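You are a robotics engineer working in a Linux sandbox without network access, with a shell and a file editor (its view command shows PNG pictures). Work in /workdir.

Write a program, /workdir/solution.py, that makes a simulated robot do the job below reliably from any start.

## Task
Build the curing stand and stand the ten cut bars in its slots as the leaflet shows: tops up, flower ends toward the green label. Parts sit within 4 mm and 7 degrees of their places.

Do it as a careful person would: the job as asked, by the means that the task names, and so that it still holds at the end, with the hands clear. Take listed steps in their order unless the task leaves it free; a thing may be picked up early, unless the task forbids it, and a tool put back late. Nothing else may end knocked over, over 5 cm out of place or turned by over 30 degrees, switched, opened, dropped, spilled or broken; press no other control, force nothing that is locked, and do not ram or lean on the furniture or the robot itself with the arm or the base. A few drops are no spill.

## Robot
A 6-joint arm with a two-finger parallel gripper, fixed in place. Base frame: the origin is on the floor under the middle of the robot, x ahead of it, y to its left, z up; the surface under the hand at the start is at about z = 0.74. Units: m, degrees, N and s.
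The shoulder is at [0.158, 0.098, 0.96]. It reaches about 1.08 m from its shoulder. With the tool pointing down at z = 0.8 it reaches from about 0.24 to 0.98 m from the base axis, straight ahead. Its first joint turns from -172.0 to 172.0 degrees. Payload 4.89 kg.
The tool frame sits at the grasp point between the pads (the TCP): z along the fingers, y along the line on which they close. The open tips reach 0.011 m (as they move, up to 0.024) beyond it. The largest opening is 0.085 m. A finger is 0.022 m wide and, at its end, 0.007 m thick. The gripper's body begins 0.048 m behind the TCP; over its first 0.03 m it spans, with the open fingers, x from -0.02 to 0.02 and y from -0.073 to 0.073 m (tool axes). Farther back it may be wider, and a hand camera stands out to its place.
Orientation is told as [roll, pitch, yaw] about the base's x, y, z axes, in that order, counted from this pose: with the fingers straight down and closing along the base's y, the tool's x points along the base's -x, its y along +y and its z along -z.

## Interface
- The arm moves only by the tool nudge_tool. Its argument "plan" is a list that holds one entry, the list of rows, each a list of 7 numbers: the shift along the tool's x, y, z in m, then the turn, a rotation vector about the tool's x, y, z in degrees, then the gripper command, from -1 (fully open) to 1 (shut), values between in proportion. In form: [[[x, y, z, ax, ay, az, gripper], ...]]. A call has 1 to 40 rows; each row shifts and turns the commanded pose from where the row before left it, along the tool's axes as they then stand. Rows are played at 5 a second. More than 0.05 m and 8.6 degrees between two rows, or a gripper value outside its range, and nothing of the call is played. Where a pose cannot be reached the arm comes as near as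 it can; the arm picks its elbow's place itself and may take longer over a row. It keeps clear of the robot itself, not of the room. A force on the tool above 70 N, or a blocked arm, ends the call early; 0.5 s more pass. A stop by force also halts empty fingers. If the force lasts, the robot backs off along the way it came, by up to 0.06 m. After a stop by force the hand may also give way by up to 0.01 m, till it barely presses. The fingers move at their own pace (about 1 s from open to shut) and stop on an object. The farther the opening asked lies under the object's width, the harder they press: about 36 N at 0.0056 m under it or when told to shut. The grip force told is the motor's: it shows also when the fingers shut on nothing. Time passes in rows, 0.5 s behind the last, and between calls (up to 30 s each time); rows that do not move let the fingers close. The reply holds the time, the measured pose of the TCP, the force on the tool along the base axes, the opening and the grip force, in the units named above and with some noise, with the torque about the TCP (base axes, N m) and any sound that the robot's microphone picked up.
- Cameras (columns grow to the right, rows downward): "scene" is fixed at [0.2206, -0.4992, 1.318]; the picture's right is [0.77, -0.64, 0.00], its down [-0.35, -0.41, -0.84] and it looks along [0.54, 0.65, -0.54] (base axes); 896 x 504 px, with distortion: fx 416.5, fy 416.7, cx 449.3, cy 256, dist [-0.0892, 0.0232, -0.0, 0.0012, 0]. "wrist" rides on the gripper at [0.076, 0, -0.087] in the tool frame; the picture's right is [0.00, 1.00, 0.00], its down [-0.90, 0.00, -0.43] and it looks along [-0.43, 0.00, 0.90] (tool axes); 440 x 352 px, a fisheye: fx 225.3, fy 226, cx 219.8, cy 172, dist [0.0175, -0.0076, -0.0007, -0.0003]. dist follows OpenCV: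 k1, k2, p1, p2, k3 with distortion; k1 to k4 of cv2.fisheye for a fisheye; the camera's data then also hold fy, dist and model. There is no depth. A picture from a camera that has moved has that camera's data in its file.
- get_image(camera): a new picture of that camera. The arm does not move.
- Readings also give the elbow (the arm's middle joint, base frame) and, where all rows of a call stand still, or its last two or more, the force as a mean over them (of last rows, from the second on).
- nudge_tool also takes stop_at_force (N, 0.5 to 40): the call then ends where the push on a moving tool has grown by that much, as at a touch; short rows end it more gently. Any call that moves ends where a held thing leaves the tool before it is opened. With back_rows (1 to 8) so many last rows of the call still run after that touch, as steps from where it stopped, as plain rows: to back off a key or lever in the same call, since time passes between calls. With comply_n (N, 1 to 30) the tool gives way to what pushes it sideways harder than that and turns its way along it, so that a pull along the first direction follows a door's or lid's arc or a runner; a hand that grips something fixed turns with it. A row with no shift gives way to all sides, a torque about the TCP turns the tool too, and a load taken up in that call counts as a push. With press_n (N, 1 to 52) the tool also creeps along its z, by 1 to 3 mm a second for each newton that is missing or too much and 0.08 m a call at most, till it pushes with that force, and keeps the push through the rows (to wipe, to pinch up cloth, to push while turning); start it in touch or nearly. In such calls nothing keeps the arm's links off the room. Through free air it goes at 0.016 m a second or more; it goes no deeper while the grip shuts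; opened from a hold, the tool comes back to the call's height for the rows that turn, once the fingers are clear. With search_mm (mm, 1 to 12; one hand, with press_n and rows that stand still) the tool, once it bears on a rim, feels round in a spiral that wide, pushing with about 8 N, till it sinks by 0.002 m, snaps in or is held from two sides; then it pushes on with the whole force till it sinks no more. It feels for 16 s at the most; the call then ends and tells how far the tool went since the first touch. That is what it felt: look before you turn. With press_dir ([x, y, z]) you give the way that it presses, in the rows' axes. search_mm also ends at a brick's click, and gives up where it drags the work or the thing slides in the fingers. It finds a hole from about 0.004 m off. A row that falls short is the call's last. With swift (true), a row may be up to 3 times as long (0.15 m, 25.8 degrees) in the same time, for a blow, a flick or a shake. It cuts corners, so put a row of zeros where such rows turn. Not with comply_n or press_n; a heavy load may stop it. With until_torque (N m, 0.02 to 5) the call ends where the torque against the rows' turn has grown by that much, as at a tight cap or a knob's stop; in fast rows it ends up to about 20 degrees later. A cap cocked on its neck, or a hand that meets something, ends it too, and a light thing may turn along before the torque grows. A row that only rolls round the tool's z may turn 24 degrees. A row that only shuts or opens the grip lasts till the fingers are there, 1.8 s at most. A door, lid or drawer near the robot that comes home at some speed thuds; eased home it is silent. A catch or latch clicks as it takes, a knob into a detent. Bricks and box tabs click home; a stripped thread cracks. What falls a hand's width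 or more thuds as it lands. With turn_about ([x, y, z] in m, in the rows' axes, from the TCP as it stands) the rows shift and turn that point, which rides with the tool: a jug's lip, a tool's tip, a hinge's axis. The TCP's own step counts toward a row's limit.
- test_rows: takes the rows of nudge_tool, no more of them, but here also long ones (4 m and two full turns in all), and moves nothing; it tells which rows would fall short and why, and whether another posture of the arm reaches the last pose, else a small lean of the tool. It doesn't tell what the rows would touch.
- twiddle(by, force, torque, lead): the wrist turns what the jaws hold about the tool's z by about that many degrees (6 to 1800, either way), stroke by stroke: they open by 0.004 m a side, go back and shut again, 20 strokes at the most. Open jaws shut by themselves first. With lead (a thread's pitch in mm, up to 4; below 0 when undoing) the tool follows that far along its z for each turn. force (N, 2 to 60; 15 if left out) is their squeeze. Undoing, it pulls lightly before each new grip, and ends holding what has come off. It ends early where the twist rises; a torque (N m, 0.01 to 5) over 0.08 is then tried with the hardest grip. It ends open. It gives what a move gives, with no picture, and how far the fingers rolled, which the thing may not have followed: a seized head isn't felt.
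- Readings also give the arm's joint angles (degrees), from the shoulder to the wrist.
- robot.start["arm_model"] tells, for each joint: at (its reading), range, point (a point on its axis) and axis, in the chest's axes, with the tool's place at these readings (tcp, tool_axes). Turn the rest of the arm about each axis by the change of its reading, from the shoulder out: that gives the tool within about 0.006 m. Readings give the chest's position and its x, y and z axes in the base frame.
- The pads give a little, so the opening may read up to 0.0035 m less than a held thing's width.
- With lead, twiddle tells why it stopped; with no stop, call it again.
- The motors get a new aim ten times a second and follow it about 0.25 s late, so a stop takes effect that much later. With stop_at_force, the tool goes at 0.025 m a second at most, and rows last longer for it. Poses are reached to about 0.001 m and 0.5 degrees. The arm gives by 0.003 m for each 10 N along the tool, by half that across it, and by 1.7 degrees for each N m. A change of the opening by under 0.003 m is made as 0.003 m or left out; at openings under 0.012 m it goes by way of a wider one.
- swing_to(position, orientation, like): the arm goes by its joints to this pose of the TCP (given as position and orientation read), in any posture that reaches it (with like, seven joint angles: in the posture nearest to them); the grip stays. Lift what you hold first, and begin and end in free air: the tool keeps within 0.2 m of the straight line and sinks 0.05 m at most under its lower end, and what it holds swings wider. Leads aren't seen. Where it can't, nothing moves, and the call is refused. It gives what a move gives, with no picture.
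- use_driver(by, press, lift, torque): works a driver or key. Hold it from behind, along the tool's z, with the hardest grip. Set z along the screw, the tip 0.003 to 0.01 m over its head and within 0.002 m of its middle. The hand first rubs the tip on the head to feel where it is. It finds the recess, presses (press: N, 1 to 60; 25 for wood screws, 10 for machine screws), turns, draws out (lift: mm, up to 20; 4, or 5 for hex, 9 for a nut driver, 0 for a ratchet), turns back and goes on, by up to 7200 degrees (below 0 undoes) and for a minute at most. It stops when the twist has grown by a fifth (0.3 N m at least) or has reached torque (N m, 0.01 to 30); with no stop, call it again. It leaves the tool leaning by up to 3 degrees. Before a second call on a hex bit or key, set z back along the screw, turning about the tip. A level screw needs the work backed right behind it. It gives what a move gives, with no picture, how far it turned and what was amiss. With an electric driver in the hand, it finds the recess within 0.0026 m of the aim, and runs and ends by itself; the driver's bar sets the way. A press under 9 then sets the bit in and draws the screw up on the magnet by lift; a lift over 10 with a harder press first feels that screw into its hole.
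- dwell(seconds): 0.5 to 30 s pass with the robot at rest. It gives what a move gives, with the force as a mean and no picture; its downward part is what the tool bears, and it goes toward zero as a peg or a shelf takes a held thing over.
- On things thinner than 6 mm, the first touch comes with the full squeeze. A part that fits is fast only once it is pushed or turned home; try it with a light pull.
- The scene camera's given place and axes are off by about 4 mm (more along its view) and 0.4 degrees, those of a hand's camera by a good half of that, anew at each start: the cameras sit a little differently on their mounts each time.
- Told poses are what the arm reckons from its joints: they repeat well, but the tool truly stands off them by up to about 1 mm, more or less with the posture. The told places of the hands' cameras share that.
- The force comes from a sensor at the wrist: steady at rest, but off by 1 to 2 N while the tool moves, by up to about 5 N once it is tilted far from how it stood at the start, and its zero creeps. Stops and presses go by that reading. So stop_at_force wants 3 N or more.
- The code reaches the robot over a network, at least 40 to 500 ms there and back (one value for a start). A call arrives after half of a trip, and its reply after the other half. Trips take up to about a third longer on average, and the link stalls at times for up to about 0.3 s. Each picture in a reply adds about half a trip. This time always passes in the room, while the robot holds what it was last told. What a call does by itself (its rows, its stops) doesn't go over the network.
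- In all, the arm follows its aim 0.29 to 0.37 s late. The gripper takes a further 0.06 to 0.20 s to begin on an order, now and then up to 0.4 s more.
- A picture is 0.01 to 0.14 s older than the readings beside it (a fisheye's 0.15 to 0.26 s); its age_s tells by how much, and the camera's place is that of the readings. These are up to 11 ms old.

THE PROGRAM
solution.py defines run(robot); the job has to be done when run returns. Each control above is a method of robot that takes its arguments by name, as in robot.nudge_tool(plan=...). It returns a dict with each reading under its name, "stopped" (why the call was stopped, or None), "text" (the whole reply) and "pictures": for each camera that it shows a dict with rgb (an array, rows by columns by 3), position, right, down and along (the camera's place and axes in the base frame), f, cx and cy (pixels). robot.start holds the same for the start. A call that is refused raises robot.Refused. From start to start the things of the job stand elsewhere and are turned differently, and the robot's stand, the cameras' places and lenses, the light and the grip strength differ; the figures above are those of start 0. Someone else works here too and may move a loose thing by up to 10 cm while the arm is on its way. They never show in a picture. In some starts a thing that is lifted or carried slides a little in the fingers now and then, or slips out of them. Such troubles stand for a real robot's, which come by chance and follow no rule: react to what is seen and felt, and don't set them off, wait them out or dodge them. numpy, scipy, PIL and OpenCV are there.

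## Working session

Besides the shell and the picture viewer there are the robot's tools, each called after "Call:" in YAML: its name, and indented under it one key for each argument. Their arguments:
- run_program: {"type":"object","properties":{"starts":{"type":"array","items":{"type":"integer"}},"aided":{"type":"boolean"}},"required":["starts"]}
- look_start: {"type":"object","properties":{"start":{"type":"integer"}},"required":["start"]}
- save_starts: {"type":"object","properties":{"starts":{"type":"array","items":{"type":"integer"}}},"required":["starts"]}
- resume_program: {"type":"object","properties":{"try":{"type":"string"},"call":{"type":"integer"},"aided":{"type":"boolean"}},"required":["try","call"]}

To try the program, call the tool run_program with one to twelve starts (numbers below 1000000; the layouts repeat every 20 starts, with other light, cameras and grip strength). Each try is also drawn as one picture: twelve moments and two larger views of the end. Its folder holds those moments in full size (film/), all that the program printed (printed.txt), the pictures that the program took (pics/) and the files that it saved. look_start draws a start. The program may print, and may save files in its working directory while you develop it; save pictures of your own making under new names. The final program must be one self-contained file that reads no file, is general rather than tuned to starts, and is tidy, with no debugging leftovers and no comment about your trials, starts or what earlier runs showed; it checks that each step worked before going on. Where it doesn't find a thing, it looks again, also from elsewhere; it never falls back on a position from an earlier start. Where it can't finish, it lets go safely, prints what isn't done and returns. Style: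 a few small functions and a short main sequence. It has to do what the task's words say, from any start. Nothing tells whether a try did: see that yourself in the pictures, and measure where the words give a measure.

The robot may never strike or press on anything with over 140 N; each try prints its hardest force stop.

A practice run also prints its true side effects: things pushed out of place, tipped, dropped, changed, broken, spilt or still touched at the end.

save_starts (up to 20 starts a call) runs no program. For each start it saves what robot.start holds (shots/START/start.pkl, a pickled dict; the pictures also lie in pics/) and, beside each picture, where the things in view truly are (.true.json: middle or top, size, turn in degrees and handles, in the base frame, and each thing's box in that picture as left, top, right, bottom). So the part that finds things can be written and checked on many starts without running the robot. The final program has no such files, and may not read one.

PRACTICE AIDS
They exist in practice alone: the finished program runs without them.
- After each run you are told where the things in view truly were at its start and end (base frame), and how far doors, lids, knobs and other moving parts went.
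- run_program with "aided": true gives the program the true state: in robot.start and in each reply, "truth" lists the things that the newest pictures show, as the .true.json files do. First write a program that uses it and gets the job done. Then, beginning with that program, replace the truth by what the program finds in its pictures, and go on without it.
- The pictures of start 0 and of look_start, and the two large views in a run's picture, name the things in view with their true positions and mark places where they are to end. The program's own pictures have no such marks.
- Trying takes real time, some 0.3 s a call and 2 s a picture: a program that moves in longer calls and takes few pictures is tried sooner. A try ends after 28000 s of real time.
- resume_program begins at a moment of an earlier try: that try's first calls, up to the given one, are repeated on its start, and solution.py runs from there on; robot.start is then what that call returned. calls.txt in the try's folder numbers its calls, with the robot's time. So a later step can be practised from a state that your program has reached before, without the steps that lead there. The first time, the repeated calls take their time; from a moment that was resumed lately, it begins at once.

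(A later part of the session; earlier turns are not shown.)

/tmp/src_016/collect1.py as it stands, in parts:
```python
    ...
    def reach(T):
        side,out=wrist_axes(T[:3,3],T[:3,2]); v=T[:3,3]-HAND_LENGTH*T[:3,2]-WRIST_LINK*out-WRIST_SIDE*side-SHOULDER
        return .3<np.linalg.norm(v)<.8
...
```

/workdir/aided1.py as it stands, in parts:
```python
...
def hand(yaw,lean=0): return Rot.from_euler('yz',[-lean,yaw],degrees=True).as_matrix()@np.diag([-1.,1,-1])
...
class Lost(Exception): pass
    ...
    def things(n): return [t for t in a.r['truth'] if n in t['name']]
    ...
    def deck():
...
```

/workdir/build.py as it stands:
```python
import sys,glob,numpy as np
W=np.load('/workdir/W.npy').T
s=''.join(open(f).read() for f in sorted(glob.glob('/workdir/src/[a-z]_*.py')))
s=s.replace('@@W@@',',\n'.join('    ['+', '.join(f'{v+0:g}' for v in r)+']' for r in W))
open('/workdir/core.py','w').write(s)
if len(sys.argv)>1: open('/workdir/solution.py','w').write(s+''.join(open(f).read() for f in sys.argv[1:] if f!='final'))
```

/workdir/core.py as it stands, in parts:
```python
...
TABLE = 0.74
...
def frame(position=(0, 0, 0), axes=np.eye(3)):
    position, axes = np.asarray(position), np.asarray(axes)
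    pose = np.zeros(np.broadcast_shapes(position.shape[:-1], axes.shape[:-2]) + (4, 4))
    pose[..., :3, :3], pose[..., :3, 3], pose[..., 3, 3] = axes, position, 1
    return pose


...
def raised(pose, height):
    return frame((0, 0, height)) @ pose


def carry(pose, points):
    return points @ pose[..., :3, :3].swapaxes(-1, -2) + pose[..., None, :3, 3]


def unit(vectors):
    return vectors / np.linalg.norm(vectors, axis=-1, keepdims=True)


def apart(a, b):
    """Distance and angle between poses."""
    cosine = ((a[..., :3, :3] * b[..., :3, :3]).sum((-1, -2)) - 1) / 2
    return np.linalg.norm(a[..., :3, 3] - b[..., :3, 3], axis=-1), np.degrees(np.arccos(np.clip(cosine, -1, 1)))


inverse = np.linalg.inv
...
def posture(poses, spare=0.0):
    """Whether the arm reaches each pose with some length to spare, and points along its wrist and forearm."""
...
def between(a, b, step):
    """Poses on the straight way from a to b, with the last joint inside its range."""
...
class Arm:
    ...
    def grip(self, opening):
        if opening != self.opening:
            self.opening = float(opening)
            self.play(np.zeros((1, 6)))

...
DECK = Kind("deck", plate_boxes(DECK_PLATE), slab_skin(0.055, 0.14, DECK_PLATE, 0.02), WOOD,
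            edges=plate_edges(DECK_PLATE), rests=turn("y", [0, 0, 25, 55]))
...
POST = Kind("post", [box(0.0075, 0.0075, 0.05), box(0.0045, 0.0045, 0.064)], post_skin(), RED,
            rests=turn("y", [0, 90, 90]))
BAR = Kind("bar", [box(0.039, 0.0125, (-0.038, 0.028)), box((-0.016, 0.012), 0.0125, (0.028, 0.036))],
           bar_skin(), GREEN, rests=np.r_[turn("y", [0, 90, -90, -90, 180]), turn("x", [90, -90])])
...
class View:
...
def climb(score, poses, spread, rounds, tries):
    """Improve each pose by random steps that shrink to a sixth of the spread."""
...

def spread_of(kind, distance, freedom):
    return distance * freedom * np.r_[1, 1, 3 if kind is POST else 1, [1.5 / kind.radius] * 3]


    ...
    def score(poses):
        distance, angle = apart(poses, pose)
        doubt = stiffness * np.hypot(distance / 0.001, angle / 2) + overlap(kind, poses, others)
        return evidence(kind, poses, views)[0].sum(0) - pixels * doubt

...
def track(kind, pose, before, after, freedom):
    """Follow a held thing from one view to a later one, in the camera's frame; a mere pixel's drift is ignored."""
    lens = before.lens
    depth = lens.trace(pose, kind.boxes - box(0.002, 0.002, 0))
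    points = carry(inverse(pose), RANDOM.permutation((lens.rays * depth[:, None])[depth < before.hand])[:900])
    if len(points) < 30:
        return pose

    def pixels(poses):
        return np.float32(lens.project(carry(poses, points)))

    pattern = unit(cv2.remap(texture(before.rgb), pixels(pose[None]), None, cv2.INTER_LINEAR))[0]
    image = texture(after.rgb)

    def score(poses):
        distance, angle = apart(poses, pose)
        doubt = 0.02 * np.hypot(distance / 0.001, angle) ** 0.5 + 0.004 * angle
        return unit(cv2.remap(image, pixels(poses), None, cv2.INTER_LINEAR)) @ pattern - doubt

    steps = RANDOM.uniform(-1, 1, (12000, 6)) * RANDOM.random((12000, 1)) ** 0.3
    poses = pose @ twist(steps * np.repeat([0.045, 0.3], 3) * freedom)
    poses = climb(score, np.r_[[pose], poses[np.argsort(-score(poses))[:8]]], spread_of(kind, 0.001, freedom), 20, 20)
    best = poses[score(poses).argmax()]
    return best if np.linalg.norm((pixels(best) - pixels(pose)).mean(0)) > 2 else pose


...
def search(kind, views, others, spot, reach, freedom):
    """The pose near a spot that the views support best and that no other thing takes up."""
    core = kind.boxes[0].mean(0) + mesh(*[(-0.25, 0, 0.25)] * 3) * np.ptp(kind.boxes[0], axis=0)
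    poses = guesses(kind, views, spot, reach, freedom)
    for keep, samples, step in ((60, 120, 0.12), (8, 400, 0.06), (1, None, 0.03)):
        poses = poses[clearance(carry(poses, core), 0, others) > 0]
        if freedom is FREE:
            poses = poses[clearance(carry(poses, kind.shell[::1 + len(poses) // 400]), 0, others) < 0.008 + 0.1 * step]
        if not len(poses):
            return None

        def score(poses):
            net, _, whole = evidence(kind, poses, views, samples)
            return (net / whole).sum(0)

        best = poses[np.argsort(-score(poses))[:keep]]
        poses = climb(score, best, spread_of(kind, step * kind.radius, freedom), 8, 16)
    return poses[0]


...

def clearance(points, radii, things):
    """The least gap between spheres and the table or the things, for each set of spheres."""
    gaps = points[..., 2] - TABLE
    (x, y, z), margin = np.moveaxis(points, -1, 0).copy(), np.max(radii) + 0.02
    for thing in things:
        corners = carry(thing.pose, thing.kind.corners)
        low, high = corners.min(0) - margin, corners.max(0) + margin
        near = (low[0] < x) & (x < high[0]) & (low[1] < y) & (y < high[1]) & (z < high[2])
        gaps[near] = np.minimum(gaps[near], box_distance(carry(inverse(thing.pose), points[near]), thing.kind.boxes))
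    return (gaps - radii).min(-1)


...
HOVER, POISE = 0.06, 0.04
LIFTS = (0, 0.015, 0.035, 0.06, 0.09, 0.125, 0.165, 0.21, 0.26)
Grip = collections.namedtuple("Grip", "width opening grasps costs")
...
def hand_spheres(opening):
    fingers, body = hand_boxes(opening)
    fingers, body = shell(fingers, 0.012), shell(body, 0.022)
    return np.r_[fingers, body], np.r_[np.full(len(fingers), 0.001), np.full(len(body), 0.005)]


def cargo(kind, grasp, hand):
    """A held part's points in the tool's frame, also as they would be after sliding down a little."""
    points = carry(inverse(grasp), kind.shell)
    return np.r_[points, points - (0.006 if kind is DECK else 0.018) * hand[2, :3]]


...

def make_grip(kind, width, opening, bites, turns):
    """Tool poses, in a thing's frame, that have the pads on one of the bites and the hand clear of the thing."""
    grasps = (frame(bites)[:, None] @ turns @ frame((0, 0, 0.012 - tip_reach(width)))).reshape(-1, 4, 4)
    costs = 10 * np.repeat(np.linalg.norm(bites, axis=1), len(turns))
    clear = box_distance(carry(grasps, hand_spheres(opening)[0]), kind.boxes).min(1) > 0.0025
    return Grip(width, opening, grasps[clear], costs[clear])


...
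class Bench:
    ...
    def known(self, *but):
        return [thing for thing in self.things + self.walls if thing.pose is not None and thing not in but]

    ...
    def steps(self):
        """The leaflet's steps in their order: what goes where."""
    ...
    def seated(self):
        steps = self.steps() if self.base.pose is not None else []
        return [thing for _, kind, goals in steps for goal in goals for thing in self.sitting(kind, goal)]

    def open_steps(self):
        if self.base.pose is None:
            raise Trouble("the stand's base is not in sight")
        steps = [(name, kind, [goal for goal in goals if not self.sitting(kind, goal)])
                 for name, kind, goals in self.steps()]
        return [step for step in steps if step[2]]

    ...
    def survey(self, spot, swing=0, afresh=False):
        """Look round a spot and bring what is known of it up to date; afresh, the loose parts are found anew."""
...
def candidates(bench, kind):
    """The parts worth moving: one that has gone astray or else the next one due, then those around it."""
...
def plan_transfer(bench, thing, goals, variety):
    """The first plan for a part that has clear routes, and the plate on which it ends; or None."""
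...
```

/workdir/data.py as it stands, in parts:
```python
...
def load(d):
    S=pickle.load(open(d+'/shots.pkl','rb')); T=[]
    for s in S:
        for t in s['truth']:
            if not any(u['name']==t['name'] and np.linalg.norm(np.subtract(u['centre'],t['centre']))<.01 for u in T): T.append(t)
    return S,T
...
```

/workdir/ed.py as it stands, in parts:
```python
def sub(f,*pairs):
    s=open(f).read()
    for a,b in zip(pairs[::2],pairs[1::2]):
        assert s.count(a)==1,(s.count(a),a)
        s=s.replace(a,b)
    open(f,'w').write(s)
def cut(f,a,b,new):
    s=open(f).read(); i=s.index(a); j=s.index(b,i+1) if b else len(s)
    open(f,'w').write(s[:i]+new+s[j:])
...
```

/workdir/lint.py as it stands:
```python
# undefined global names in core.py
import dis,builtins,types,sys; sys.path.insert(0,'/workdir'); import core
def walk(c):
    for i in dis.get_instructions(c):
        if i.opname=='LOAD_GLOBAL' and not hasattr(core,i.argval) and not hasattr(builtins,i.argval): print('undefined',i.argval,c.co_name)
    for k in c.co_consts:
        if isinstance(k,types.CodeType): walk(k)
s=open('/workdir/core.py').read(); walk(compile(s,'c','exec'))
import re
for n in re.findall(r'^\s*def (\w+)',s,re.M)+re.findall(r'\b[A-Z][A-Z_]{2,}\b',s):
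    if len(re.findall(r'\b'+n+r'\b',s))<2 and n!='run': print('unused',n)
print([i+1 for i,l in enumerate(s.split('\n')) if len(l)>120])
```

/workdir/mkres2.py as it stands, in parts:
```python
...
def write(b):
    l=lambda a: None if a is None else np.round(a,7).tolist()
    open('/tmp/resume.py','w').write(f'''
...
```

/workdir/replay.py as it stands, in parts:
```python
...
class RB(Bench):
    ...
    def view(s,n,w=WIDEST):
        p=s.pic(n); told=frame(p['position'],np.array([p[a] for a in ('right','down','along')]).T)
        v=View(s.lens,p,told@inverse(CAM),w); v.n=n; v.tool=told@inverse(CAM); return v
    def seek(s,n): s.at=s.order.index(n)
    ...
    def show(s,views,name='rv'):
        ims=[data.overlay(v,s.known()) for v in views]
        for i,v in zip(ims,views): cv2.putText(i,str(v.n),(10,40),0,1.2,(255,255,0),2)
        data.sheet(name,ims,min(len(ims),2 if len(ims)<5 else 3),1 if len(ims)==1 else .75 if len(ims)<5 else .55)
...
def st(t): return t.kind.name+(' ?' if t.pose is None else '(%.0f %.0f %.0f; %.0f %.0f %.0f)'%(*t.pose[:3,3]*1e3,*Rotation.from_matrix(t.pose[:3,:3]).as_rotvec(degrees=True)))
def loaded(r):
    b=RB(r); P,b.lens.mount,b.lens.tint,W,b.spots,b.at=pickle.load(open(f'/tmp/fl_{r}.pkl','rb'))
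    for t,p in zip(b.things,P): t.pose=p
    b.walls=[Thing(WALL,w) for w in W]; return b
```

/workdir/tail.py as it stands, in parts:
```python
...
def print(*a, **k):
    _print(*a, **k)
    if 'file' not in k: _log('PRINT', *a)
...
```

View /workdir/v/pv.png

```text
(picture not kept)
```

```bash
cd /workdir && cat src/b_models.py fl.py mkres2.py
```

```text
# ---------------------------------------------------------------- shapes

MAT, WOOD, CREAM, GREEN, DARK, RED, WHITE = range(7)
HOLES = np.array([(x, y, 0) for x in (0.042, -0.042) for y in (-0.128, 0.128)])
SLOTS = 0.045 * np.arange(-2, 3)[:, None] * Y
BASE_PLATE, DECK_PLATE, RAIL, BOARD_PLATE, POST_SHAFT = 0.018, 0.012, 0.014, 0.009, 0.1
DECK_HEIGHT = BASE_PLATE + POST_SHAFT
LEVEL, FREE = np.array([1, 1, 0, 0, 0, 1]), np.ones(6)


def box(x, y, z):
    """Lower and upper corner; a single number is a half width."""
    return np.array([v if np.ndim(v) else (-v, v) for v in (x, y, z)]).T


def shell(boxes, pitch):
    """Points on the faces of boxes."""
    points = []
    for low, high in boxes:
        grid = mesh(*[np.linspace(a, b, int(np.ceil((b - a) / pitch)) + 1) for a, b in zip(low, high)])
        points.append(grid[((grid == low) | (grid == high)).any(1)])
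    return np.concatenate(points)


def patch(corner, u, v, colour, pitch):
    """Skin samples of a parallelogram, as rows of position, normal times area, and colour."""
    cells = mesh(*[(np.arange(n) + 0.5) / n for n in np.ceil(np.linalg.norm([u, v], axis=1) / pitch - 0.01)])
    return np.c_[corner + cells @ [u, v], np.tile([*np.cross(u, v) / len(cells), colour], (len(cells), 1))]


def moved_skin(poses, skin):
    points, normals, colours = np.hsplit(skin, [3, 6])
    return np.concatenate([np.c_[carry(pose, points), normals @ pose[:3, :3].T, colours] for pose in poses])


def band(x, y, z, width, colour):
    """A level strip all round a rectangle of these half sizes."""
    half = np.r_[patch((x, -y, z), width * X, (2 * y + width) * Y, colour, 0.005),
                 patch((-x - width, y, z), (2 * x + width) * X, width * Y, colour, 0.005)]
    return moved_skin(turn("z", [0, 180]), half)


def slab_skin(x, y, z, border):
    return np.r_[band(x - border, y - border, z, border, WOOD), band(x + 0.002, y + 0.002, z / 2, 0.022, MAT)]


def bar_skin(pitch=0.003):
    """The flower end points to -x and the ragged green top to +z."""
    along, *borders = np.array([[-39, -26, -13, -6, 2, 16, 39], [0] * 7, [31, 29, 28, 25, 21.5, 18, 10.5],
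                                [36, 40, 42.5, 44, 45.5, 48, 51], [65, 66, 68, 74, 72, 66, 63]]) / 1000

    def layers(x):
        z = [np.interp(x, along, border) - 0.038 for border in borders]
        return list(zip(z, z[1:], (DARK, CREAM, GREEN)))

    skin = [patch((-0.039, -0.0125, -0.038), 0.025 * Y, 0.078 * X, DARK, pitch)]
    for x in np.arange(-0.039, 0.038, pitch):
        near, far = layers(x)[2][1], layers(x + pitch)[2][1]
        skin.append(patch((x, -0.0125, near), (pitch, 0, far - near), 0.025 * Y, GREEN, pitch))
        for low, high, colour in layers(x + pitch / 2):
            skin.append(patch((x, -0.0125, low), pitch * X, (high - low) * Z, colour, pitch))
            skin.append(patch((x, 0.0125, low), (high - low) * Z, pitch * X, colour, pitch))
    for end in (-1, 1):
        for low, high, colour in layers(0.039 * end):
            skin.append(patch((0.039 * end, -0.0125 * end, low), 0.025 * end * Y, (high - low) * Z, colour, pitch))
    return np.concatenate(skin)


def post_skin(sides=24):
    outline = [(0, -0.064), (0.003, -0.064), (0.0047, -0.061), (0.0047, -0.05), (0.008, -0.05)]
    outline += [(r, -z) for r, z in outline[::-1]]
    strip = []
    for (r, z), (next_r, next_z) in zip(outline, outline[1:]):
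        width = np.pi * (r + next_r) / sides
        strip.append(patch((r, -width / 2, z), width * Y, (next_r - r, 0, next_z - z), RED, 0.0025))
    return moved_skin(turn("z", np.arange(sides) * 360 / sides), np.concatenate(strip))


def leaflet_skin():
    sheet = frame((0.095, 0, 0.133)) @ turn("y", -54.5)
    beside = patch((-0.16, -0.255, 0), 0.15 * X, 0.04 * Y, MAT, 0.005)
    return np.r_[moved_skin(sheet @ turn("y", [0, 180]), band(0.133, 0.18, 0, 0.03, WHITE)),
                 patch((-0.035, -0.25, 0), 0.03 * X, 0.5 * Y, MAT, 0.005),
                 moved_skin([sheet, frame(0.47 * Y) @ sheet], beside)]


def plate_edges(top):
    """Points where a plate's wood ends, each with the way to the darker side."""
    edges = [(*hole + top * Z + 0.005 * way, *-way) for hole in HOLES for way in turn("z", range(0, 360, 30))[:, :3, 0]]
    for side in (-1, 1):
        edges += [(x, 0.14 * side, top, 0, side, 0) for x in np.linspace(-0.05, 0.05, 16)]
        edges += [(0.055 * side, y, top, side, 0, 0) for y in np.linspace(-0.136, 0.136, 45)]
        edges += [(x, y - 0.0225 + 0.0075 * side, top + RAIL, 0, side, 0) for x in (-0.02, 0.02) for y in SLOTS[1:, 1]]
    return np.array(edges)


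def tip_reach(opening):
    """How far the finger tips stand beyond the TCP."""
    return np.sqrt(0.057 ** 2 - (opening / 2 - 0.006) ** 2) - 0.033


def hand_boxes(opening):
    """The boxes of both fingers, and those of the body with its camera."""
    y, tip = opening / 2, tip_reach(opening)
    finger = np.array([box(0.011, (y, y + 0.007), (tip - 0.038, tip)),
                       box(0.007, (y + 0.007, y + 0.013), (tip - 0.038, tip - 0.006)),
                       box(0.014, (y, y + 0.018), (tip - 0.056, tip - 0.038)),
                       box(0.011, (y + 0.018, y + 0.034), (tip - 0.056, tip - 0.042)),
                       box(0.018, (y / 2 + 0.003, y / 2 + 0.052), (tip - 0.078, tip - 0.056))])
    body = [box(0.02, 0.02, (-0.06, -0.046)), box(0.021, y / 3 + 0.061, (-0.08, -0.056)),
            box(0.038, 0.045, (-0.11, -0.08)), box(0.036, 0.036, (-0.2, -0.11)),
            box((0.038, 0.097), 0.022, (-0.115, -0.075)), box((-0.058, -0.038), 0.022, (-0.115, -0.08))]
    return np.r_[finger, np.sort(finger * (1, -1, 1), axis=1)], np.array(body)


def plate_boxes(top):
    """The slab, the two long rails and the dividers between the slots."""
    height, dividers = (top, top + RAIL), 0.045 * np.arange(-2.5, 3)[:, None] + (-0.0075, 0.0075)
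    return ([box(0.055, 0.14, (0, top))] + [box(x, 0.113, height) for x in ((-0.049, -0.042), (0.042, 0.049))]
            + [box(0.042, y, height) for y in np.clip(dividers, -0.113, 0.113)])


def slot_leans():
    """A bar's poses, from its seat, when it leans over sideways in its slot."""
    angles = np.arange(-40, 41, 5)
    sine, cosine = np.sin(np.radians(angles)), np.cos(np.radians(angles))
    aside = 0.034 * sine + 0.0125 * (cosine - 1) * np.sign(angles)
    return frame(np.c_[0 * sine, -aside, 0.038 * (cosine - 1) + 0.0125 * np.abs(sine)]) @ turn("x", angles)


def leaflet_boxes():
    """Steps that wrap the leaning sheet, finest at its foot."""
    heights = np.r_[0, 0.005, 0.013, np.arange(1, 11) * 0.027]
    return [box((0.001 + 0.71 * low, 0.2), 0.21, (low, high)) for low, high in zip(heights, heights[1:])]


class Kind:
    """Shape and looks of a thing; rests are the ways it may lie after a fall."""

    def __init__(self, name, boxes, skin, colour, rests=None, edges=None):
        self.name, self.boxes, self.colour, self.rests, self.edges = name, np.array(boxes), colour, rests, edges
        self.skin = RANDOM.permutation(skin).astype(np.float32)
        self.shell, self.trunk, self.corners = shell(self.boxes, 0.01), shell(boxes[:1], 0.01), shell(self.boxes, 9)
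        self.freedom = FREE if colour in (RED, GREEN) else LEVEL
        self.radius = np.linalg.norm(self.shell, axis=1).max()


class Thing:
    """A thing on the table, its pose (None while unknown), how often it was set aside, and whether it got away."""

    def __init__(self, kind, pose=None):
        self.kind, self.pose, self.waits, self.fallen = kind, pose, 0, False


BASE = Kind("base", plate_boxes(BASE_PLATE), slab_skin(0.055, 0.14, BASE_PLATE, 0.02), WOOD,
            edges=plate_edges(BASE_PLATE))
DECK = Kind("deck", plate_boxes(DECK_PLATE), slab_skin(0.055, 0.14, DECK_PLATE, 0.02), WOOD,
            edges=plate_edges(DECK_PLATE), rests=turn("y", [0, 0, 25, 55]))
BOARD = Kind("board", [box(0.11, 0.13, (0, BOARD_PLATE)), box((0.06, 0.09), 0.065, (0, 0.025))],
             slab_skin(0.11, 0.13, BOARD_PLATE, 0.025), WOOD)
LEAFLET = Kind("leaflet", leaflet_boxes(), leaflet_skin(), WHITE)
WALL = Kind("wall", [box((0, 1.5), 0.3, (0, 0.9))], np.zeros((0, 7)), WHITE)
POST = Kind("post", [box(0.0075, 0.0075, 0.05), box(0.0045, 0.0045, 0.064)], post_skin(), RED,
            rests=turn("y", [0, 90, 90]))
BAR = Kind("bar", [box(0.039, 0.0125, (-0.038, 0.028)), box((-0.016, 0.012), 0.0125, (0.028, 0.036))],
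           bar_skin(), GREEN, rests=np.r_[turn("y", [0, 90, -90, -90, 180]), turn("x", [90, -90])])
from replay import *
for d in sorted(glob.glob('/workdir/runs/'+sys.argv[1]+'*')):
    r=d.split('/')[-1]; b=RB(r); b.first_look()
    pickle.dump(([t.pose for t in b.things],b.lens.mount,b.lens.tint,[w.pose for w in b.walls],b.spots,b.at),open(f'/tmp/fl_{r}.pkl','wb'))
    b.at=1; V=b.take(10); b.focus(V,b.leaflet); print(r[9:],'%.2f'%judge(LEAFLET,b.leaflet.pose,V)[0],end='; ',flush=True)
# writes /tmp/resume.py from a replay bench
import numpy as np
def write(b):
    l=lambda a: None if a is None else np.round(a,7).tolist()
    open('/tmp/resume.py','w').write(f'''
def _first(self, swing=0):
    for t, p in zip(self.things, {[l(t.pose) for t in b.things]}):
        t.pose = None if p is None else np.array(p); t.fallen = p is None
    self.lens.mount, self.lens.tint = np.array({l(b.lens.mount)}), np.float32({l(b.lens.tint)})
    self.walls, self.spots = [Thing(WALL, np.array(p)) for p in {[l(t.pose) for t in b.walls]}], np.array({l(b.spots)})
    self.take_stock([self.base.pose[:3, 3]])
Bench.first_look = _first
''')
```

```bash
cd /workdir && cp -r src src_bak7
cat > t2.py <<'E'
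from replay import *
import resource,tracemalloc
def peak(name,f):
    tracemalloc.start(); t=time.process_time(); r=f(); print(name,'peak MB',tracemalloc.get_traced_memory()[1]>>20,'%.1fs'%(time.process_time()-t)); tracemalloc.stop(); return r
r='034_start1039'; b=RB(r); peak('first_look',b.first_look)
pickle.dump(([t.pose for t in b.things],b.lens.mount,b.lens.tint,[w.pose for w in b.walls],b.spots,b.at),open(f'/tmp/fl_{r}.pkl','wb'))
_,kind,goals=b.open_steps()[0]; t=candidates(b,kind)[0]
peak('plan',lambda:plan_transfer(b,t,goals,0)); peak('plan rest',lambda:plan_transfer(b,t,[],0))
p=candidates(b,POST)[0]; peak('plan post rest',lambda:plan_transfer(b,p,[],0)); peak('plan deck rest',lambda:plan_transfer(b,b.deck,[],0))
v0,v1=b.view(250,.025),b.view(252,.025); t=min(b.things[9:],key=lambda t:apart(t.pose,v0.tool)[0])
peak('track',lambda:track(BAR,inverse(v0.camera)@t.pose,v0,v1,np.array([1,0,1,0,1,0])))
print('maxrss MB',resource.getrusage(0).ru_maxrss>>10)
E
./py t2.py; cat droptest.py; cat plantest.py; cat ed.py
```

```text
first_look peak MB 120 31.1s
plan peak MB 108 0.9s
plan rest peak MB 9 0.5s
plan post rest peak MB 13 2.0s
plan deck rest peak MB 3 0.2s
track peak MB 744 1.5s
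maxrss MB 968
# offline: drop a part at a random stage, see whether the planner gets it to a goal.  usage: droptest.py first last
from plantest import *
from multiprocessing import Pool
import os
def stages(i):
    f=f'/tmp/stages{i}.pkl'
    if not os.path.exists(f):
        b=mkbench(i); out=[]
        while b.open_steps():
            _,kind,goals=b.open_steps()[0]; th,pl,plate=choose(b,kind,goals,0)
            out.append(([t.pose for t in b.things],b.things.index(th),pl.goal)); th.pose=pl.goal; b.arm.aim=raised(pl.goal@pl.grasp,.04)
        pickle.dump(out,open(f,'wb'))
    return pickle.load(open(f,'rb'))
def settle(kind,pose,others):
    while clearance(carry(raised(pose,-.002),kind.shell),0,others)>0: pose=raised(pose,-.002)
    score=lambda P:-P[:,2,3]+4*np.minimum(clearance(carry(P,kind.shell),0,others),0)
    for s in (.004,.003,.001): pose=climb(score,pose[None],s*np.r_[1,1,1,[2/kind.radius]*3],25,40)[0]
    return pose
def case(n):
    R=np.random.default_rng(n); i=n%20; b=mkbench(i); st=stages(i); f=f'/tmp/case{n}.pkl'
    if n>=1000: st=[s for s in st if 5<=s[1]<9]
    poses,k,goal=st[R.integers(len(st))]
    for t,p in zip(b.things,poses): t.pose=p
    th=b.things[k]
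    if not os.path.exists(f):
        u=R.random()*(R.random()<.65); p=th.pose[:3,3]*(1-u)+goal[:3,3]*u+R.normal(size=3)*(.03 if th.kind is not DECK else .01); p[2]=1.05
        rest=turn('x',R.choice([90,-90])) if th.kind is not DECK else np.eye(4)
        q=settle(th.kind,frame(p)@turn('z',R.uniform(-180,180) if th.kind is not DECK else R.normal()*8)@rest,b.known(th))
        if n>=1000:
            d=frame(.001*unit(np.cross(Z,q[:3,2])))
            for _ in range(int(R.exponential(70))):
                if clearance(carry(raised(d@q,.002),POST.shell),0,b.known(th))<0: break
                q=d@q
            q=settle(POST,q,b.known(th))
        pickle.dump(q,open(f,'wb'))
    th.pose=pickle.load(open(f,'rb')); th.fallen=True; b.arm.aim=frame((.6,0,1.1))@DOWN
    se=b.seated(); b.roofed=[t for t in se+[b.base] if b.deck in se and t.pose[2,3]<TABLE+.1]
    return b,th
def one(n):
    b,th=case(n); t0=time.time(); rel=(inverse(b.base.pose)@th.pose)[:3,3]*1e3
    s='%d %s x%.2f %s up%s: '%(n,th.kind.name,b.base.pose[0,3],np.int32(rel),np.round(th.pose[2,:3],1)); ok=False
    for m in range(9):
        if th in b.seated(): ok=True; break
        _,kind,goals=b.open_steps()[0]
        try: t,pl,plate=choose(b,kind,goals,0)
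        except Trouble as e: s+=str(e)+' '; break
        s+=(t.kind.name[0].upper() if t is th else t.kind.name[0])+('%.0f'%(pl.grip.width*1e3) if t is th else '')+('' if plate else '*')+' '
        t.pose=pl.goal; t.waits+=not plate; t.fallen=False; b.arm.aim=raised(pl.goal@pl.grasp,.04); b.arm.opening=release_opening(pl.grip)
    return ok,s+'%.0fs'%(time.time()-t0)
if __name__=='__main__':
    a=list(map(int,sys.argv[1:])); P=Pool(2); P.map(stages,range(20))
    R=P.map(one,range(*a) if len(a)==2 else a,1)
    open('/tmp/drop.txt','w').write('\n'.join(s for _,s in R))
    for ok,s in R:
        if not ok or s.count('*')>3 or len(a)!=2: print('ok  ' if ok else 'FAIL',s)
    print(sum(ok for ok,_ in R),'of',len(R))
import sys,time,json,pickle; sys.path.insert(0,'/workdir')
from core import *
def mkbench(i):
    T={}
    for c in ('scene','wrist'):
        for t in json.load(open(f'/workdir/shots/{i}/pics/000_{c}.true.json'))['things']: T[(t['name'],tuple(t['centre']))]=t
    class R: start=pickle.load(open(f'/workdir/shots/{i}/start.pkl','rb'))
    b=Bench(R); g=lambda n:sorted([t for t in T.values() if n in t['name']],key=lambda t:t['centre'][1])
    P=lambda t:frame(t['centre'])@turn('z',t['yaw']+90)
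    b.base.pose=raised(P(g('base')[0]),-.016); b.deck.pose=raised(P(g('deck')[0]),-.013); b.things[2].pose=b.base.pose@frame((.11,0,0))
    po=g('post')
    for k in (0,1): b.things[3+k].pose=(P(po[2*k])+P(po[2*k+1]))/2@frame((-.075,0,-.075))
    for k in range(4): b.things[5+k].pose=P(po[k])
    for k,t in enumerate(g('soap')): b.things[9+k].pose=P(t)@turn('y',-90)
    x,y=b.base.pose[:2,3]; b.walls=[Thing(WALL,frame((x-.67,y+.915,TABLE))),Thing(WALL,frame((x+.08,y-.95,TABLE)))]
    b.spots=mesh(np.arange(-.21,.15,.02)+x,np.arange(-.56,.56,.02)+y,TABLE); b.spots=b.spots[np.hypot(*b.spots.T[:2])<.82]
    return b
def choose(b,kind,goals,v):
    for t in candidates(b,kind):
        if f:=plan_transfer(b,t,goals if t.kind is kind and t not in b.seated() else [],v): return (t,*f)
        if t.kind is POST and abs(t.pose[2,2])<.5 and plan_shove(b,t) is not None: raise Trouble('shove')
    raise Trouble('stuck')
def desc(T): return '%+.0f/%.0f'%(np.degrees(np.arccos(min(1,-T[2,2])))*np.sign(T[0,2]+1e-6),np.degrees(last_joint(T)))
if __name__=='__main__':
  for i in map(int,sys.argv[1:]):
    b=mkbench(i); t0=time.time(); print(i,end=': ')
    for n in range(30):
        if not b.open_steps(): break
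        name,kind,goals=b.open_steps()[0]; c=choose(b,kind,goals,0)
        if not c: print('STUCK',name,end=' '); break
        th,pl,plate=c; w=route(pl.start@pl.grasp,raised(pl.goal@pl.grasp,.035),pl.grip.width,b.known(th),carry(inverse(pl.grasp),th.kind.shell))
        print(kind.name[0]+('' if plate else '*')+'%.0f'%(pl.grip.opening*1000),desc(pl.start@pl.grasp)+'>'+desc(pl.goal@pl.grasp),'^%.0f'%(1000*(w[0][2,3]-(pl.start@pl.grasp)[2,3])),end='; ')
        th.pose=pl.goal; b.arm.aim=raised(pl.goal@pl.grasp,.04)
    print('%.0fs'%(time.time()-t0))
def sub(f,*pairs):
    s=open(f).read()
    for a,b in zip(pairs[::2],pairs[1::2]):
        assert s.count(a)==1,(s.count(a),a)
        s=s.replace(a,b)
    open(f,'w').write(s)
def cut(f,a,b,new):
    s=open(f).read(); i=s.index(a); j=s.index(b,i+1) if b else len(s)
    open(f,'w').write(s[:i]+new+s[j:])
A,B,C,D,E=['/workdir/src/'+n+'.py' for n in ('a_base','b_models','c_vision','d_plan','e_main')]
```

```bash
cd /workdir && (time ./py droptest.py 0 120) 2>&1 | tail -14 | cut -c1-150; cp /tmp/drop.txt /tmp/drop_old_a.txt; grep -n "cargo(\|room(\|route(" src/[a-e]_*.py *.py | grep -v "^final\|^solution\|^core" | cut -c1-170
```

```text
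FAIL 23 bar x0.65 [-94  13  26] up[-0.  -0.9 -0.4]: B78* b b b b b p p p 5s
FAIL 25 post x0.63 [-64 295  16] up[ 0.  1. -0.]: shove 14s
FAIL 49 bar x0.76 [-91 -21  26] up[-0.   0.9 -0.4]: B78* b b b b b p p p 5s
FAIL 109 post x0.76 [-53 396  17] up[ 0.1 -1.   0. ]: shove 8s
116 of 120

real	1m56.549s
user	3m46.879s
sys	0m0.518s
src/d_plan.py:18:def cargo(kind, grasp, hand):
src/d_plan.py:24:def room(poses, opening, things, load=None, spare=0.0):
src/d_plan.py:37:def route(start, goal, opening, things, load=None):
src/d_plan.py:41:        gaps = room(poses, opening, things, load)
src/d_plan.py:52:            if all(room(part, opening, things, load).min() > 0.006 for part in (way[::5], way)):
src/d_plan.py:104:        gaps[clear] = np.minimum(gaps[clear], room(backed(flat[clear], lift), fingers, things, spare=0.008))
src/e_main.py:93:        load = cargo(held.kind, grasp, self.arm.aim) if held else None
src/e_main.py:94:        way = route(self.arm.aim, goal, round(self.arm.width, 3) if held else self.arm.opening, self.known(held), load)
src/e_main.py:109:            for pose in poses[room(poses, WIDEST, self.known(), spare=0.008) > 0.015][:1]:
src/e_main.py:110:                if route(self.arm.aim, pose, self.arm.opening, self.known()):
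src/e_main.py:337:            load, opening = cargo(thing.kind, plan.grasp, start), min(bench.arm.opening, plan.grip.opening)
src/e_main.py:338:            if (route(start, end, plan.grip.width, others, load)
src/e_main.py:339:                    and route(bench.arm.aim, backed(start, HOVER), opening, bench.known())):
chaos.py:10:            way = route(arm.aim, goal, round(arm.width, 3), self.known(held), cargo(held.kind, grasp, arm.aim)); P = [arm.aim]
chaos.py:17:                        if room(between(P[-1], q, .01), round(arm.width, 3), self.known(held), carry(inverse(grasp), held.kind.shell), .01).min() > 0: P += [*
plantest.py:31:        th,pl,plate=c; w=route(pl.start@pl.grasp,raised(pl.goal@pl.grasp,.035),pl.grip.width,b.known(th),carry(inverse(pl.grasp),th.kind.shell))
```

```bash
cd /workdir && (time ./py droptest.py 1000 1060) 2>&1 | tail -14 | cut -c1-150; cp /tmp/drop.txt /tmp/drop_old_b.txt
```

```text
FAIL 1004 post x0.79 [ 40 339   7] up[-0.  1. -0.]: shove 5s
FAIL 1014 post x0.65 [-57 289  16] up[0. 1. 0.]: shove 16s
FAIL 1051 post x0.83 [ 103 -286    7] up[ 0. -1.  0.]: shove 7s
FAIL 1057 post x0.67 [-15 259  16] up[0. 1. 0.]: shove 13s
56 of 60

real	1m7.681s
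user	2m6.606s
sys	0m0.247s
```

```bash
cd /workdir && diff -rq src src_bak7; cat > t1.py <<'E'
from ed import *
cut(D,'def cargo(','def make_grip(','''def cargo(kind, grasp, hand):
    """A held part's points in the tool's frame: as they are, and as they would be after sliding down a little."""
    points = carry(inverse(grasp), kind.shell)
    return points, points - (0.006 if kind is DECK else 0.018) * hand[2, :3]


def loaded_spheres(opening, load):
    points, radii = hand_spheres(opening)
    return np.concatenate([points, *load]), np.r_[radii, np.full(sum(map(len, load)), 0.004)]


def room(poses, opening, things, load=(), spare=0.0):
    """The gap that hand, arm and load keep to everything at each pose; negative where it is out of reach."""
    points, radii = loaded_spheres(opening, load)
    reached, links = posture(poses, spare)
    gaps = np.where(reached, clearance(links, 0.066, things), -1)
    todo = np.flatnonzero(gaps > 0)
    for part in np.array_split(todo, len(todo) // 200 + 1):
        gaps[part] = clearance(carry(poses[part], points), radii, things)
    return gaps


def exits(pose, direction, opening, things, load):
    """Free poses on a straight way out, short of where hand or load would catch on a thing."""
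    lengths = np.arange(0, LIFTS[-1], 0.004)
    points, radii = loaded_spheres(opening, load[:1])
    swept = carry(pose, points) + lengths[:, None, None] * direction
    each = np.array([clearance(swept, radii, [thing], floor=0) for thing in things])
    limit = lengths[(each < np.minimum(each[:, :1], 0.002) - 0.003).any(0)].min(initial=1)
    poses = frame(np.outer(LIFTS[LIFTS < limit], direction)) @ pose
    gaps = room(poses, opening, things, load)
    return poses[(gaps > 0.006) & (np.minimum.accumulate(gaps) > min(gaps[0], 0) - 0.003)]


def route(start, goal, opening, things, load=()):
    """The lowest clear way between two poses, as waypoints, or None. It sets out upward, or else at a slant."""
    ends = exits(goal, Z, opening, things, load)
    for slant in (0, -0.5, 0.5, -2, 2) if len(ends) else ():
        starts = exits(start, unit(Z + slant * np.cross(start[:3, 1], Z)), opening, things, load)
        arches = itertools.product(starts, ends, (0, 0.05, 0.12))
        for a, b, arch in sorted(arches, key=lambda way: way[0][2, 3] + way[1][2, 3] + 3 * way[2])[:120]:
            way = between(a, b, 0.012)
            top = frame((-arch / 2, 0, arch)) @ way[len(way) // 2]
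            if arch:
                way = np.r_[between(a, top, 0.012), between(top, b, 0.012)]
            if all(room(part, opening, things, load).min() > 0.006 for part in (way[::5], way)):
                return [a, top, b, goal] if arch else [a, b, goal]
    return None


''')
sub(D,'LIFTS = (0, 0.015, 0.035, 0.06, 0.09, 0.125, 0.165, 0.21, 0.26)','LIFTS = np.array([0, 0.015, 0.035, 0.06, 0.09, 0.125, 0.165, 0.21, 0.26])')
sub(C,'def clearance(points, radii, things):','def clearance(points, radii, things, floor=TABLE):',
 'gaps = points[..., 2] - TABLE','gaps = points[..., 2] - floor',
 'def spread_of(','''def shortlist(score, poses, count):
    """The poses that score best; they are scored in small batches to spare memory."""
    values = np.concatenate([score(batch) for batch in np.array_split(poses, len(poses) // 500 + 1)])
    return poses[np.argsort(-values)[:count]]


def spread_of(''',
 'poses[np.argsort(-score(poses))[:8]]]','shortlist(score, poses, 8)]',
 '''        best = poses[np.argsort(-score(poses))[:keep]]
        poses = climb(score, best, ''','''        poses = climb(score, shortlist(score, poses, keep), ''')
sub(E,'self.arm.aim) if held else None','self.arm.aim) if held else ()')
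E
python3 t1.py && python3 build.py && sed -i 's/,carry(inverse(pl.grasp),th.kind.shell))/,[carry(inverse(pl.grasp),th.kind.shell)])/' plantest.py && sed -i 's/self.known(held), carry(inverse(grasp), held.kind.shell), .01/self.known(held), [carry(inverse(grasp), held.kind.shell)], .01/' chaos.py && ./py t2.py; ./py droptest.py 0 120 | cut -c1-150; cp /tmp/drop.txt /tmp/drop_new_a.txt;  ./py droptest.py 1000 1060 | cut -c1-150; cp /tmp/drop.txt /tmp/drop_new_b.txt
```

```text
first_look peak MB 120 27.6s
plan peak MB 108 0.8s
plan rest peak MB 9 0.5s
plan post rest peak MB 13 2.0s
plan deck rest peak MB 9 0.2s
track peak MB 32 0.7s
maxrss MB 281
FAIL 23 bar x0.65 [-94  13  26] up[-0.  -0.9 -0.4]: B78* b b b b b p p p 5s
FAIL 25 post x0.63 [-64 295  16] up[ 0.  1. -0.]: shove 13s
FAIL 49 bar x0.76 [-91 -21  26] up[-0.   0.9 -0.4]: B78* b b b b b p p p 5s
FAIL 109 post x0.76 [-53 396  17] up[ 0.1 -1.   0. ]: shove 7s
116 of 120
FAIL 1004 post x0.79 [ 40 339   7] up[-0.  1. -0.]: shove 5s
FAIL 1014 post x0.65 [-57 289  16] up[0. 1. 0.]: shove 13s
FAIL 1051 post x0.83 [ 103 -286    7] up[ 0. -1.  0.]: shove 6s
FAIL 1057 post x0.67 [-15 259  16] up[0. 1. 0.]: shove 9s
56 of 60
```

```bash
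cd /workdir; diff <(sed 's/ [0-9]*s$//' /tmp/drop_old_a.txt /tmp/drop_old_b.txt) <(sed 's/ [0-9]*s$//' /tmp/drop_new_a.txt /tmp/drop_new_b.txt) | grep '^[<>]' | cut -c1-120
sed -i 's/self.take_stock(\[self.base.pose\[:3, 3\]\])/self.take_stock([self.arm.pose, self.base.pose])/' mkres2.py
cat > t3.py <<'E'
from replay import *
import mkres2, final_v4 as old
b=loaded('034_start1039')
bars=sorted(b.things[9:],key=lambda t:t.pose[1,3]); S=b.steps()
for t,g in zip(bars[:5],S[0][2]): t.pose=g
for t,g in zip(b.things[5:9],S[1][2]): t.pose=g
b.deck.pose=S[2][2][0]
for t,g in zip(bars[5:8],S[3][2]): t.pose=g
bars[8].pose=None; bars[8].fallen=True
mkres2.write(b)
b.seek(269); b.survey(np.array([.70,.09,1])); b.seek(278); b.survey(b.base.pose[:3,3])
print(len(b.seated()),st(bars[8]),st(b.deck)); th=bars[8]
b.arm.aim=b.arm.pose=b.last[-1].tool
hand=b.view(290).tool; g=inverse(th.pose)@hand
sw=lambda a,e,g:np.int32(1e3*clearance(carry(between(a,e,.012)@inverse(g),BAR.shell),0,[b.deck],floor=0).clip(max=.03))
w=old.route(hand,b.view(292).tool,.078,b.known(th),old.cargo(BAR,g,hand)); print('old route',np.int32((w[0]-hand)[:3,3]*1e3),'bar-deck gap',sw(hand,w[0],g))
w=route(hand,b.view(292).tool,.078,b.known(th),cargo(BAR,g,hand)); print('new route',w and (np.int32((w[0]-hand)[:3,3]*1e3),sw(hand,w[0],g)))
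_,kind,goals=b.open_steps()[0]
for t in candidates(b,kind)[:1]:
    t0=time.time(); f=plan_transfer(b,t,goals,.3); print(st(t),f is not None,time.time()-t0)
    if f:
        p=f[0]; s=p.start@p.grasp; w=route(s,raised(p.goal@p.grasp,POISE),p.grip.width,b.known(t),cargo(BAR,p.grasp,s)); print(p.grip.width,np.int32((w[0]-s)[:3,3]*1e3),sw(s,w[0],p.grasp))
# the later state: deck off two posts
th.pose=None; b.seek(298); b.survey(b.base.pose[:3,3])
print(len(b.seated()),[st(t) for t in b.things if t not in b.seated()]); print([s[0] for s in b.open_steps()]); print([st(t) for t in candidates(b,b.open_steps()[0][1])]); b.show(b.last)
pickle.dump([t.pose for t in b.things],open('/tmp/off.pkl','wb'))
E
./py t3.py
```

```text
13 bar(722 102 766; 72 -16 -15) deck(724 -54 858; 0 0 0)
old route [  0   0 209] bar-deck gap [30 30 30 22 10  0 -4 -5 -5  1  8 20 30 30 30 30 30 30]
new route (array([13, 37, 80], dtype=int32), array([30, 30, 30, 29, 20, 13, 14, 15], dtype=int32))
bar(722 102 766; 72 -16 -15) True 4.952685594558716
0.078 [13 37 80] [30 30 30 29 20 13 14 15]
10 ['base(724 -54 740; 0 0 0)', 'deck(726 -59 841; -6 -2 -1)', 'leaflet(940 -46 740; 0 0 18)', 'board(684 286 740; 0 0 8)', 'board(685 -345 740; 0 0 -1)', 'bar(724 -100 902; -3 0 1)', 'bar ?', 'bar(636 381 789; 7 -89 6)', 'bar(724 -54 896; -6 -1 1)']
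['upper deck', 'upper bars']
['bar(724 -54 896; -6 -1 1)', 'deck(726 -59 841; -6 -2 -1)', 'bar(724 -100 902; -3 0 1)']
```

View /workdir/v/rv.png

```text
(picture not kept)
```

```bash
cd /workdir && python3 build.py tail.py /tmp/resume.py && ./py lint.py; ./py - <<'E'
import cv2,glob,numpy as np
F=sorted(glob.glob('/workdir/runs/034_start1039/film/*.png'))[4:]; ims=[]
for f in F:
    i=cv2.imread(f); h,w=i.shape[:2]; i=cv2.resize(i[int(.25*h):int(.85*h),int(.38*w):int(.9*w)],(400,260)); cv2.putText(i,f.split('_')[-1][:-4],(5,25),0,.8,(0,255,255),2); ims.append(i)
cv2.imwrite('/workdir/v/f.png',np.vstack([np.hstack(ims[:4]),np.hstack(ims[4:])]))
E
```

```text
unused TCP
unused INTER_CUBIC
[]
```

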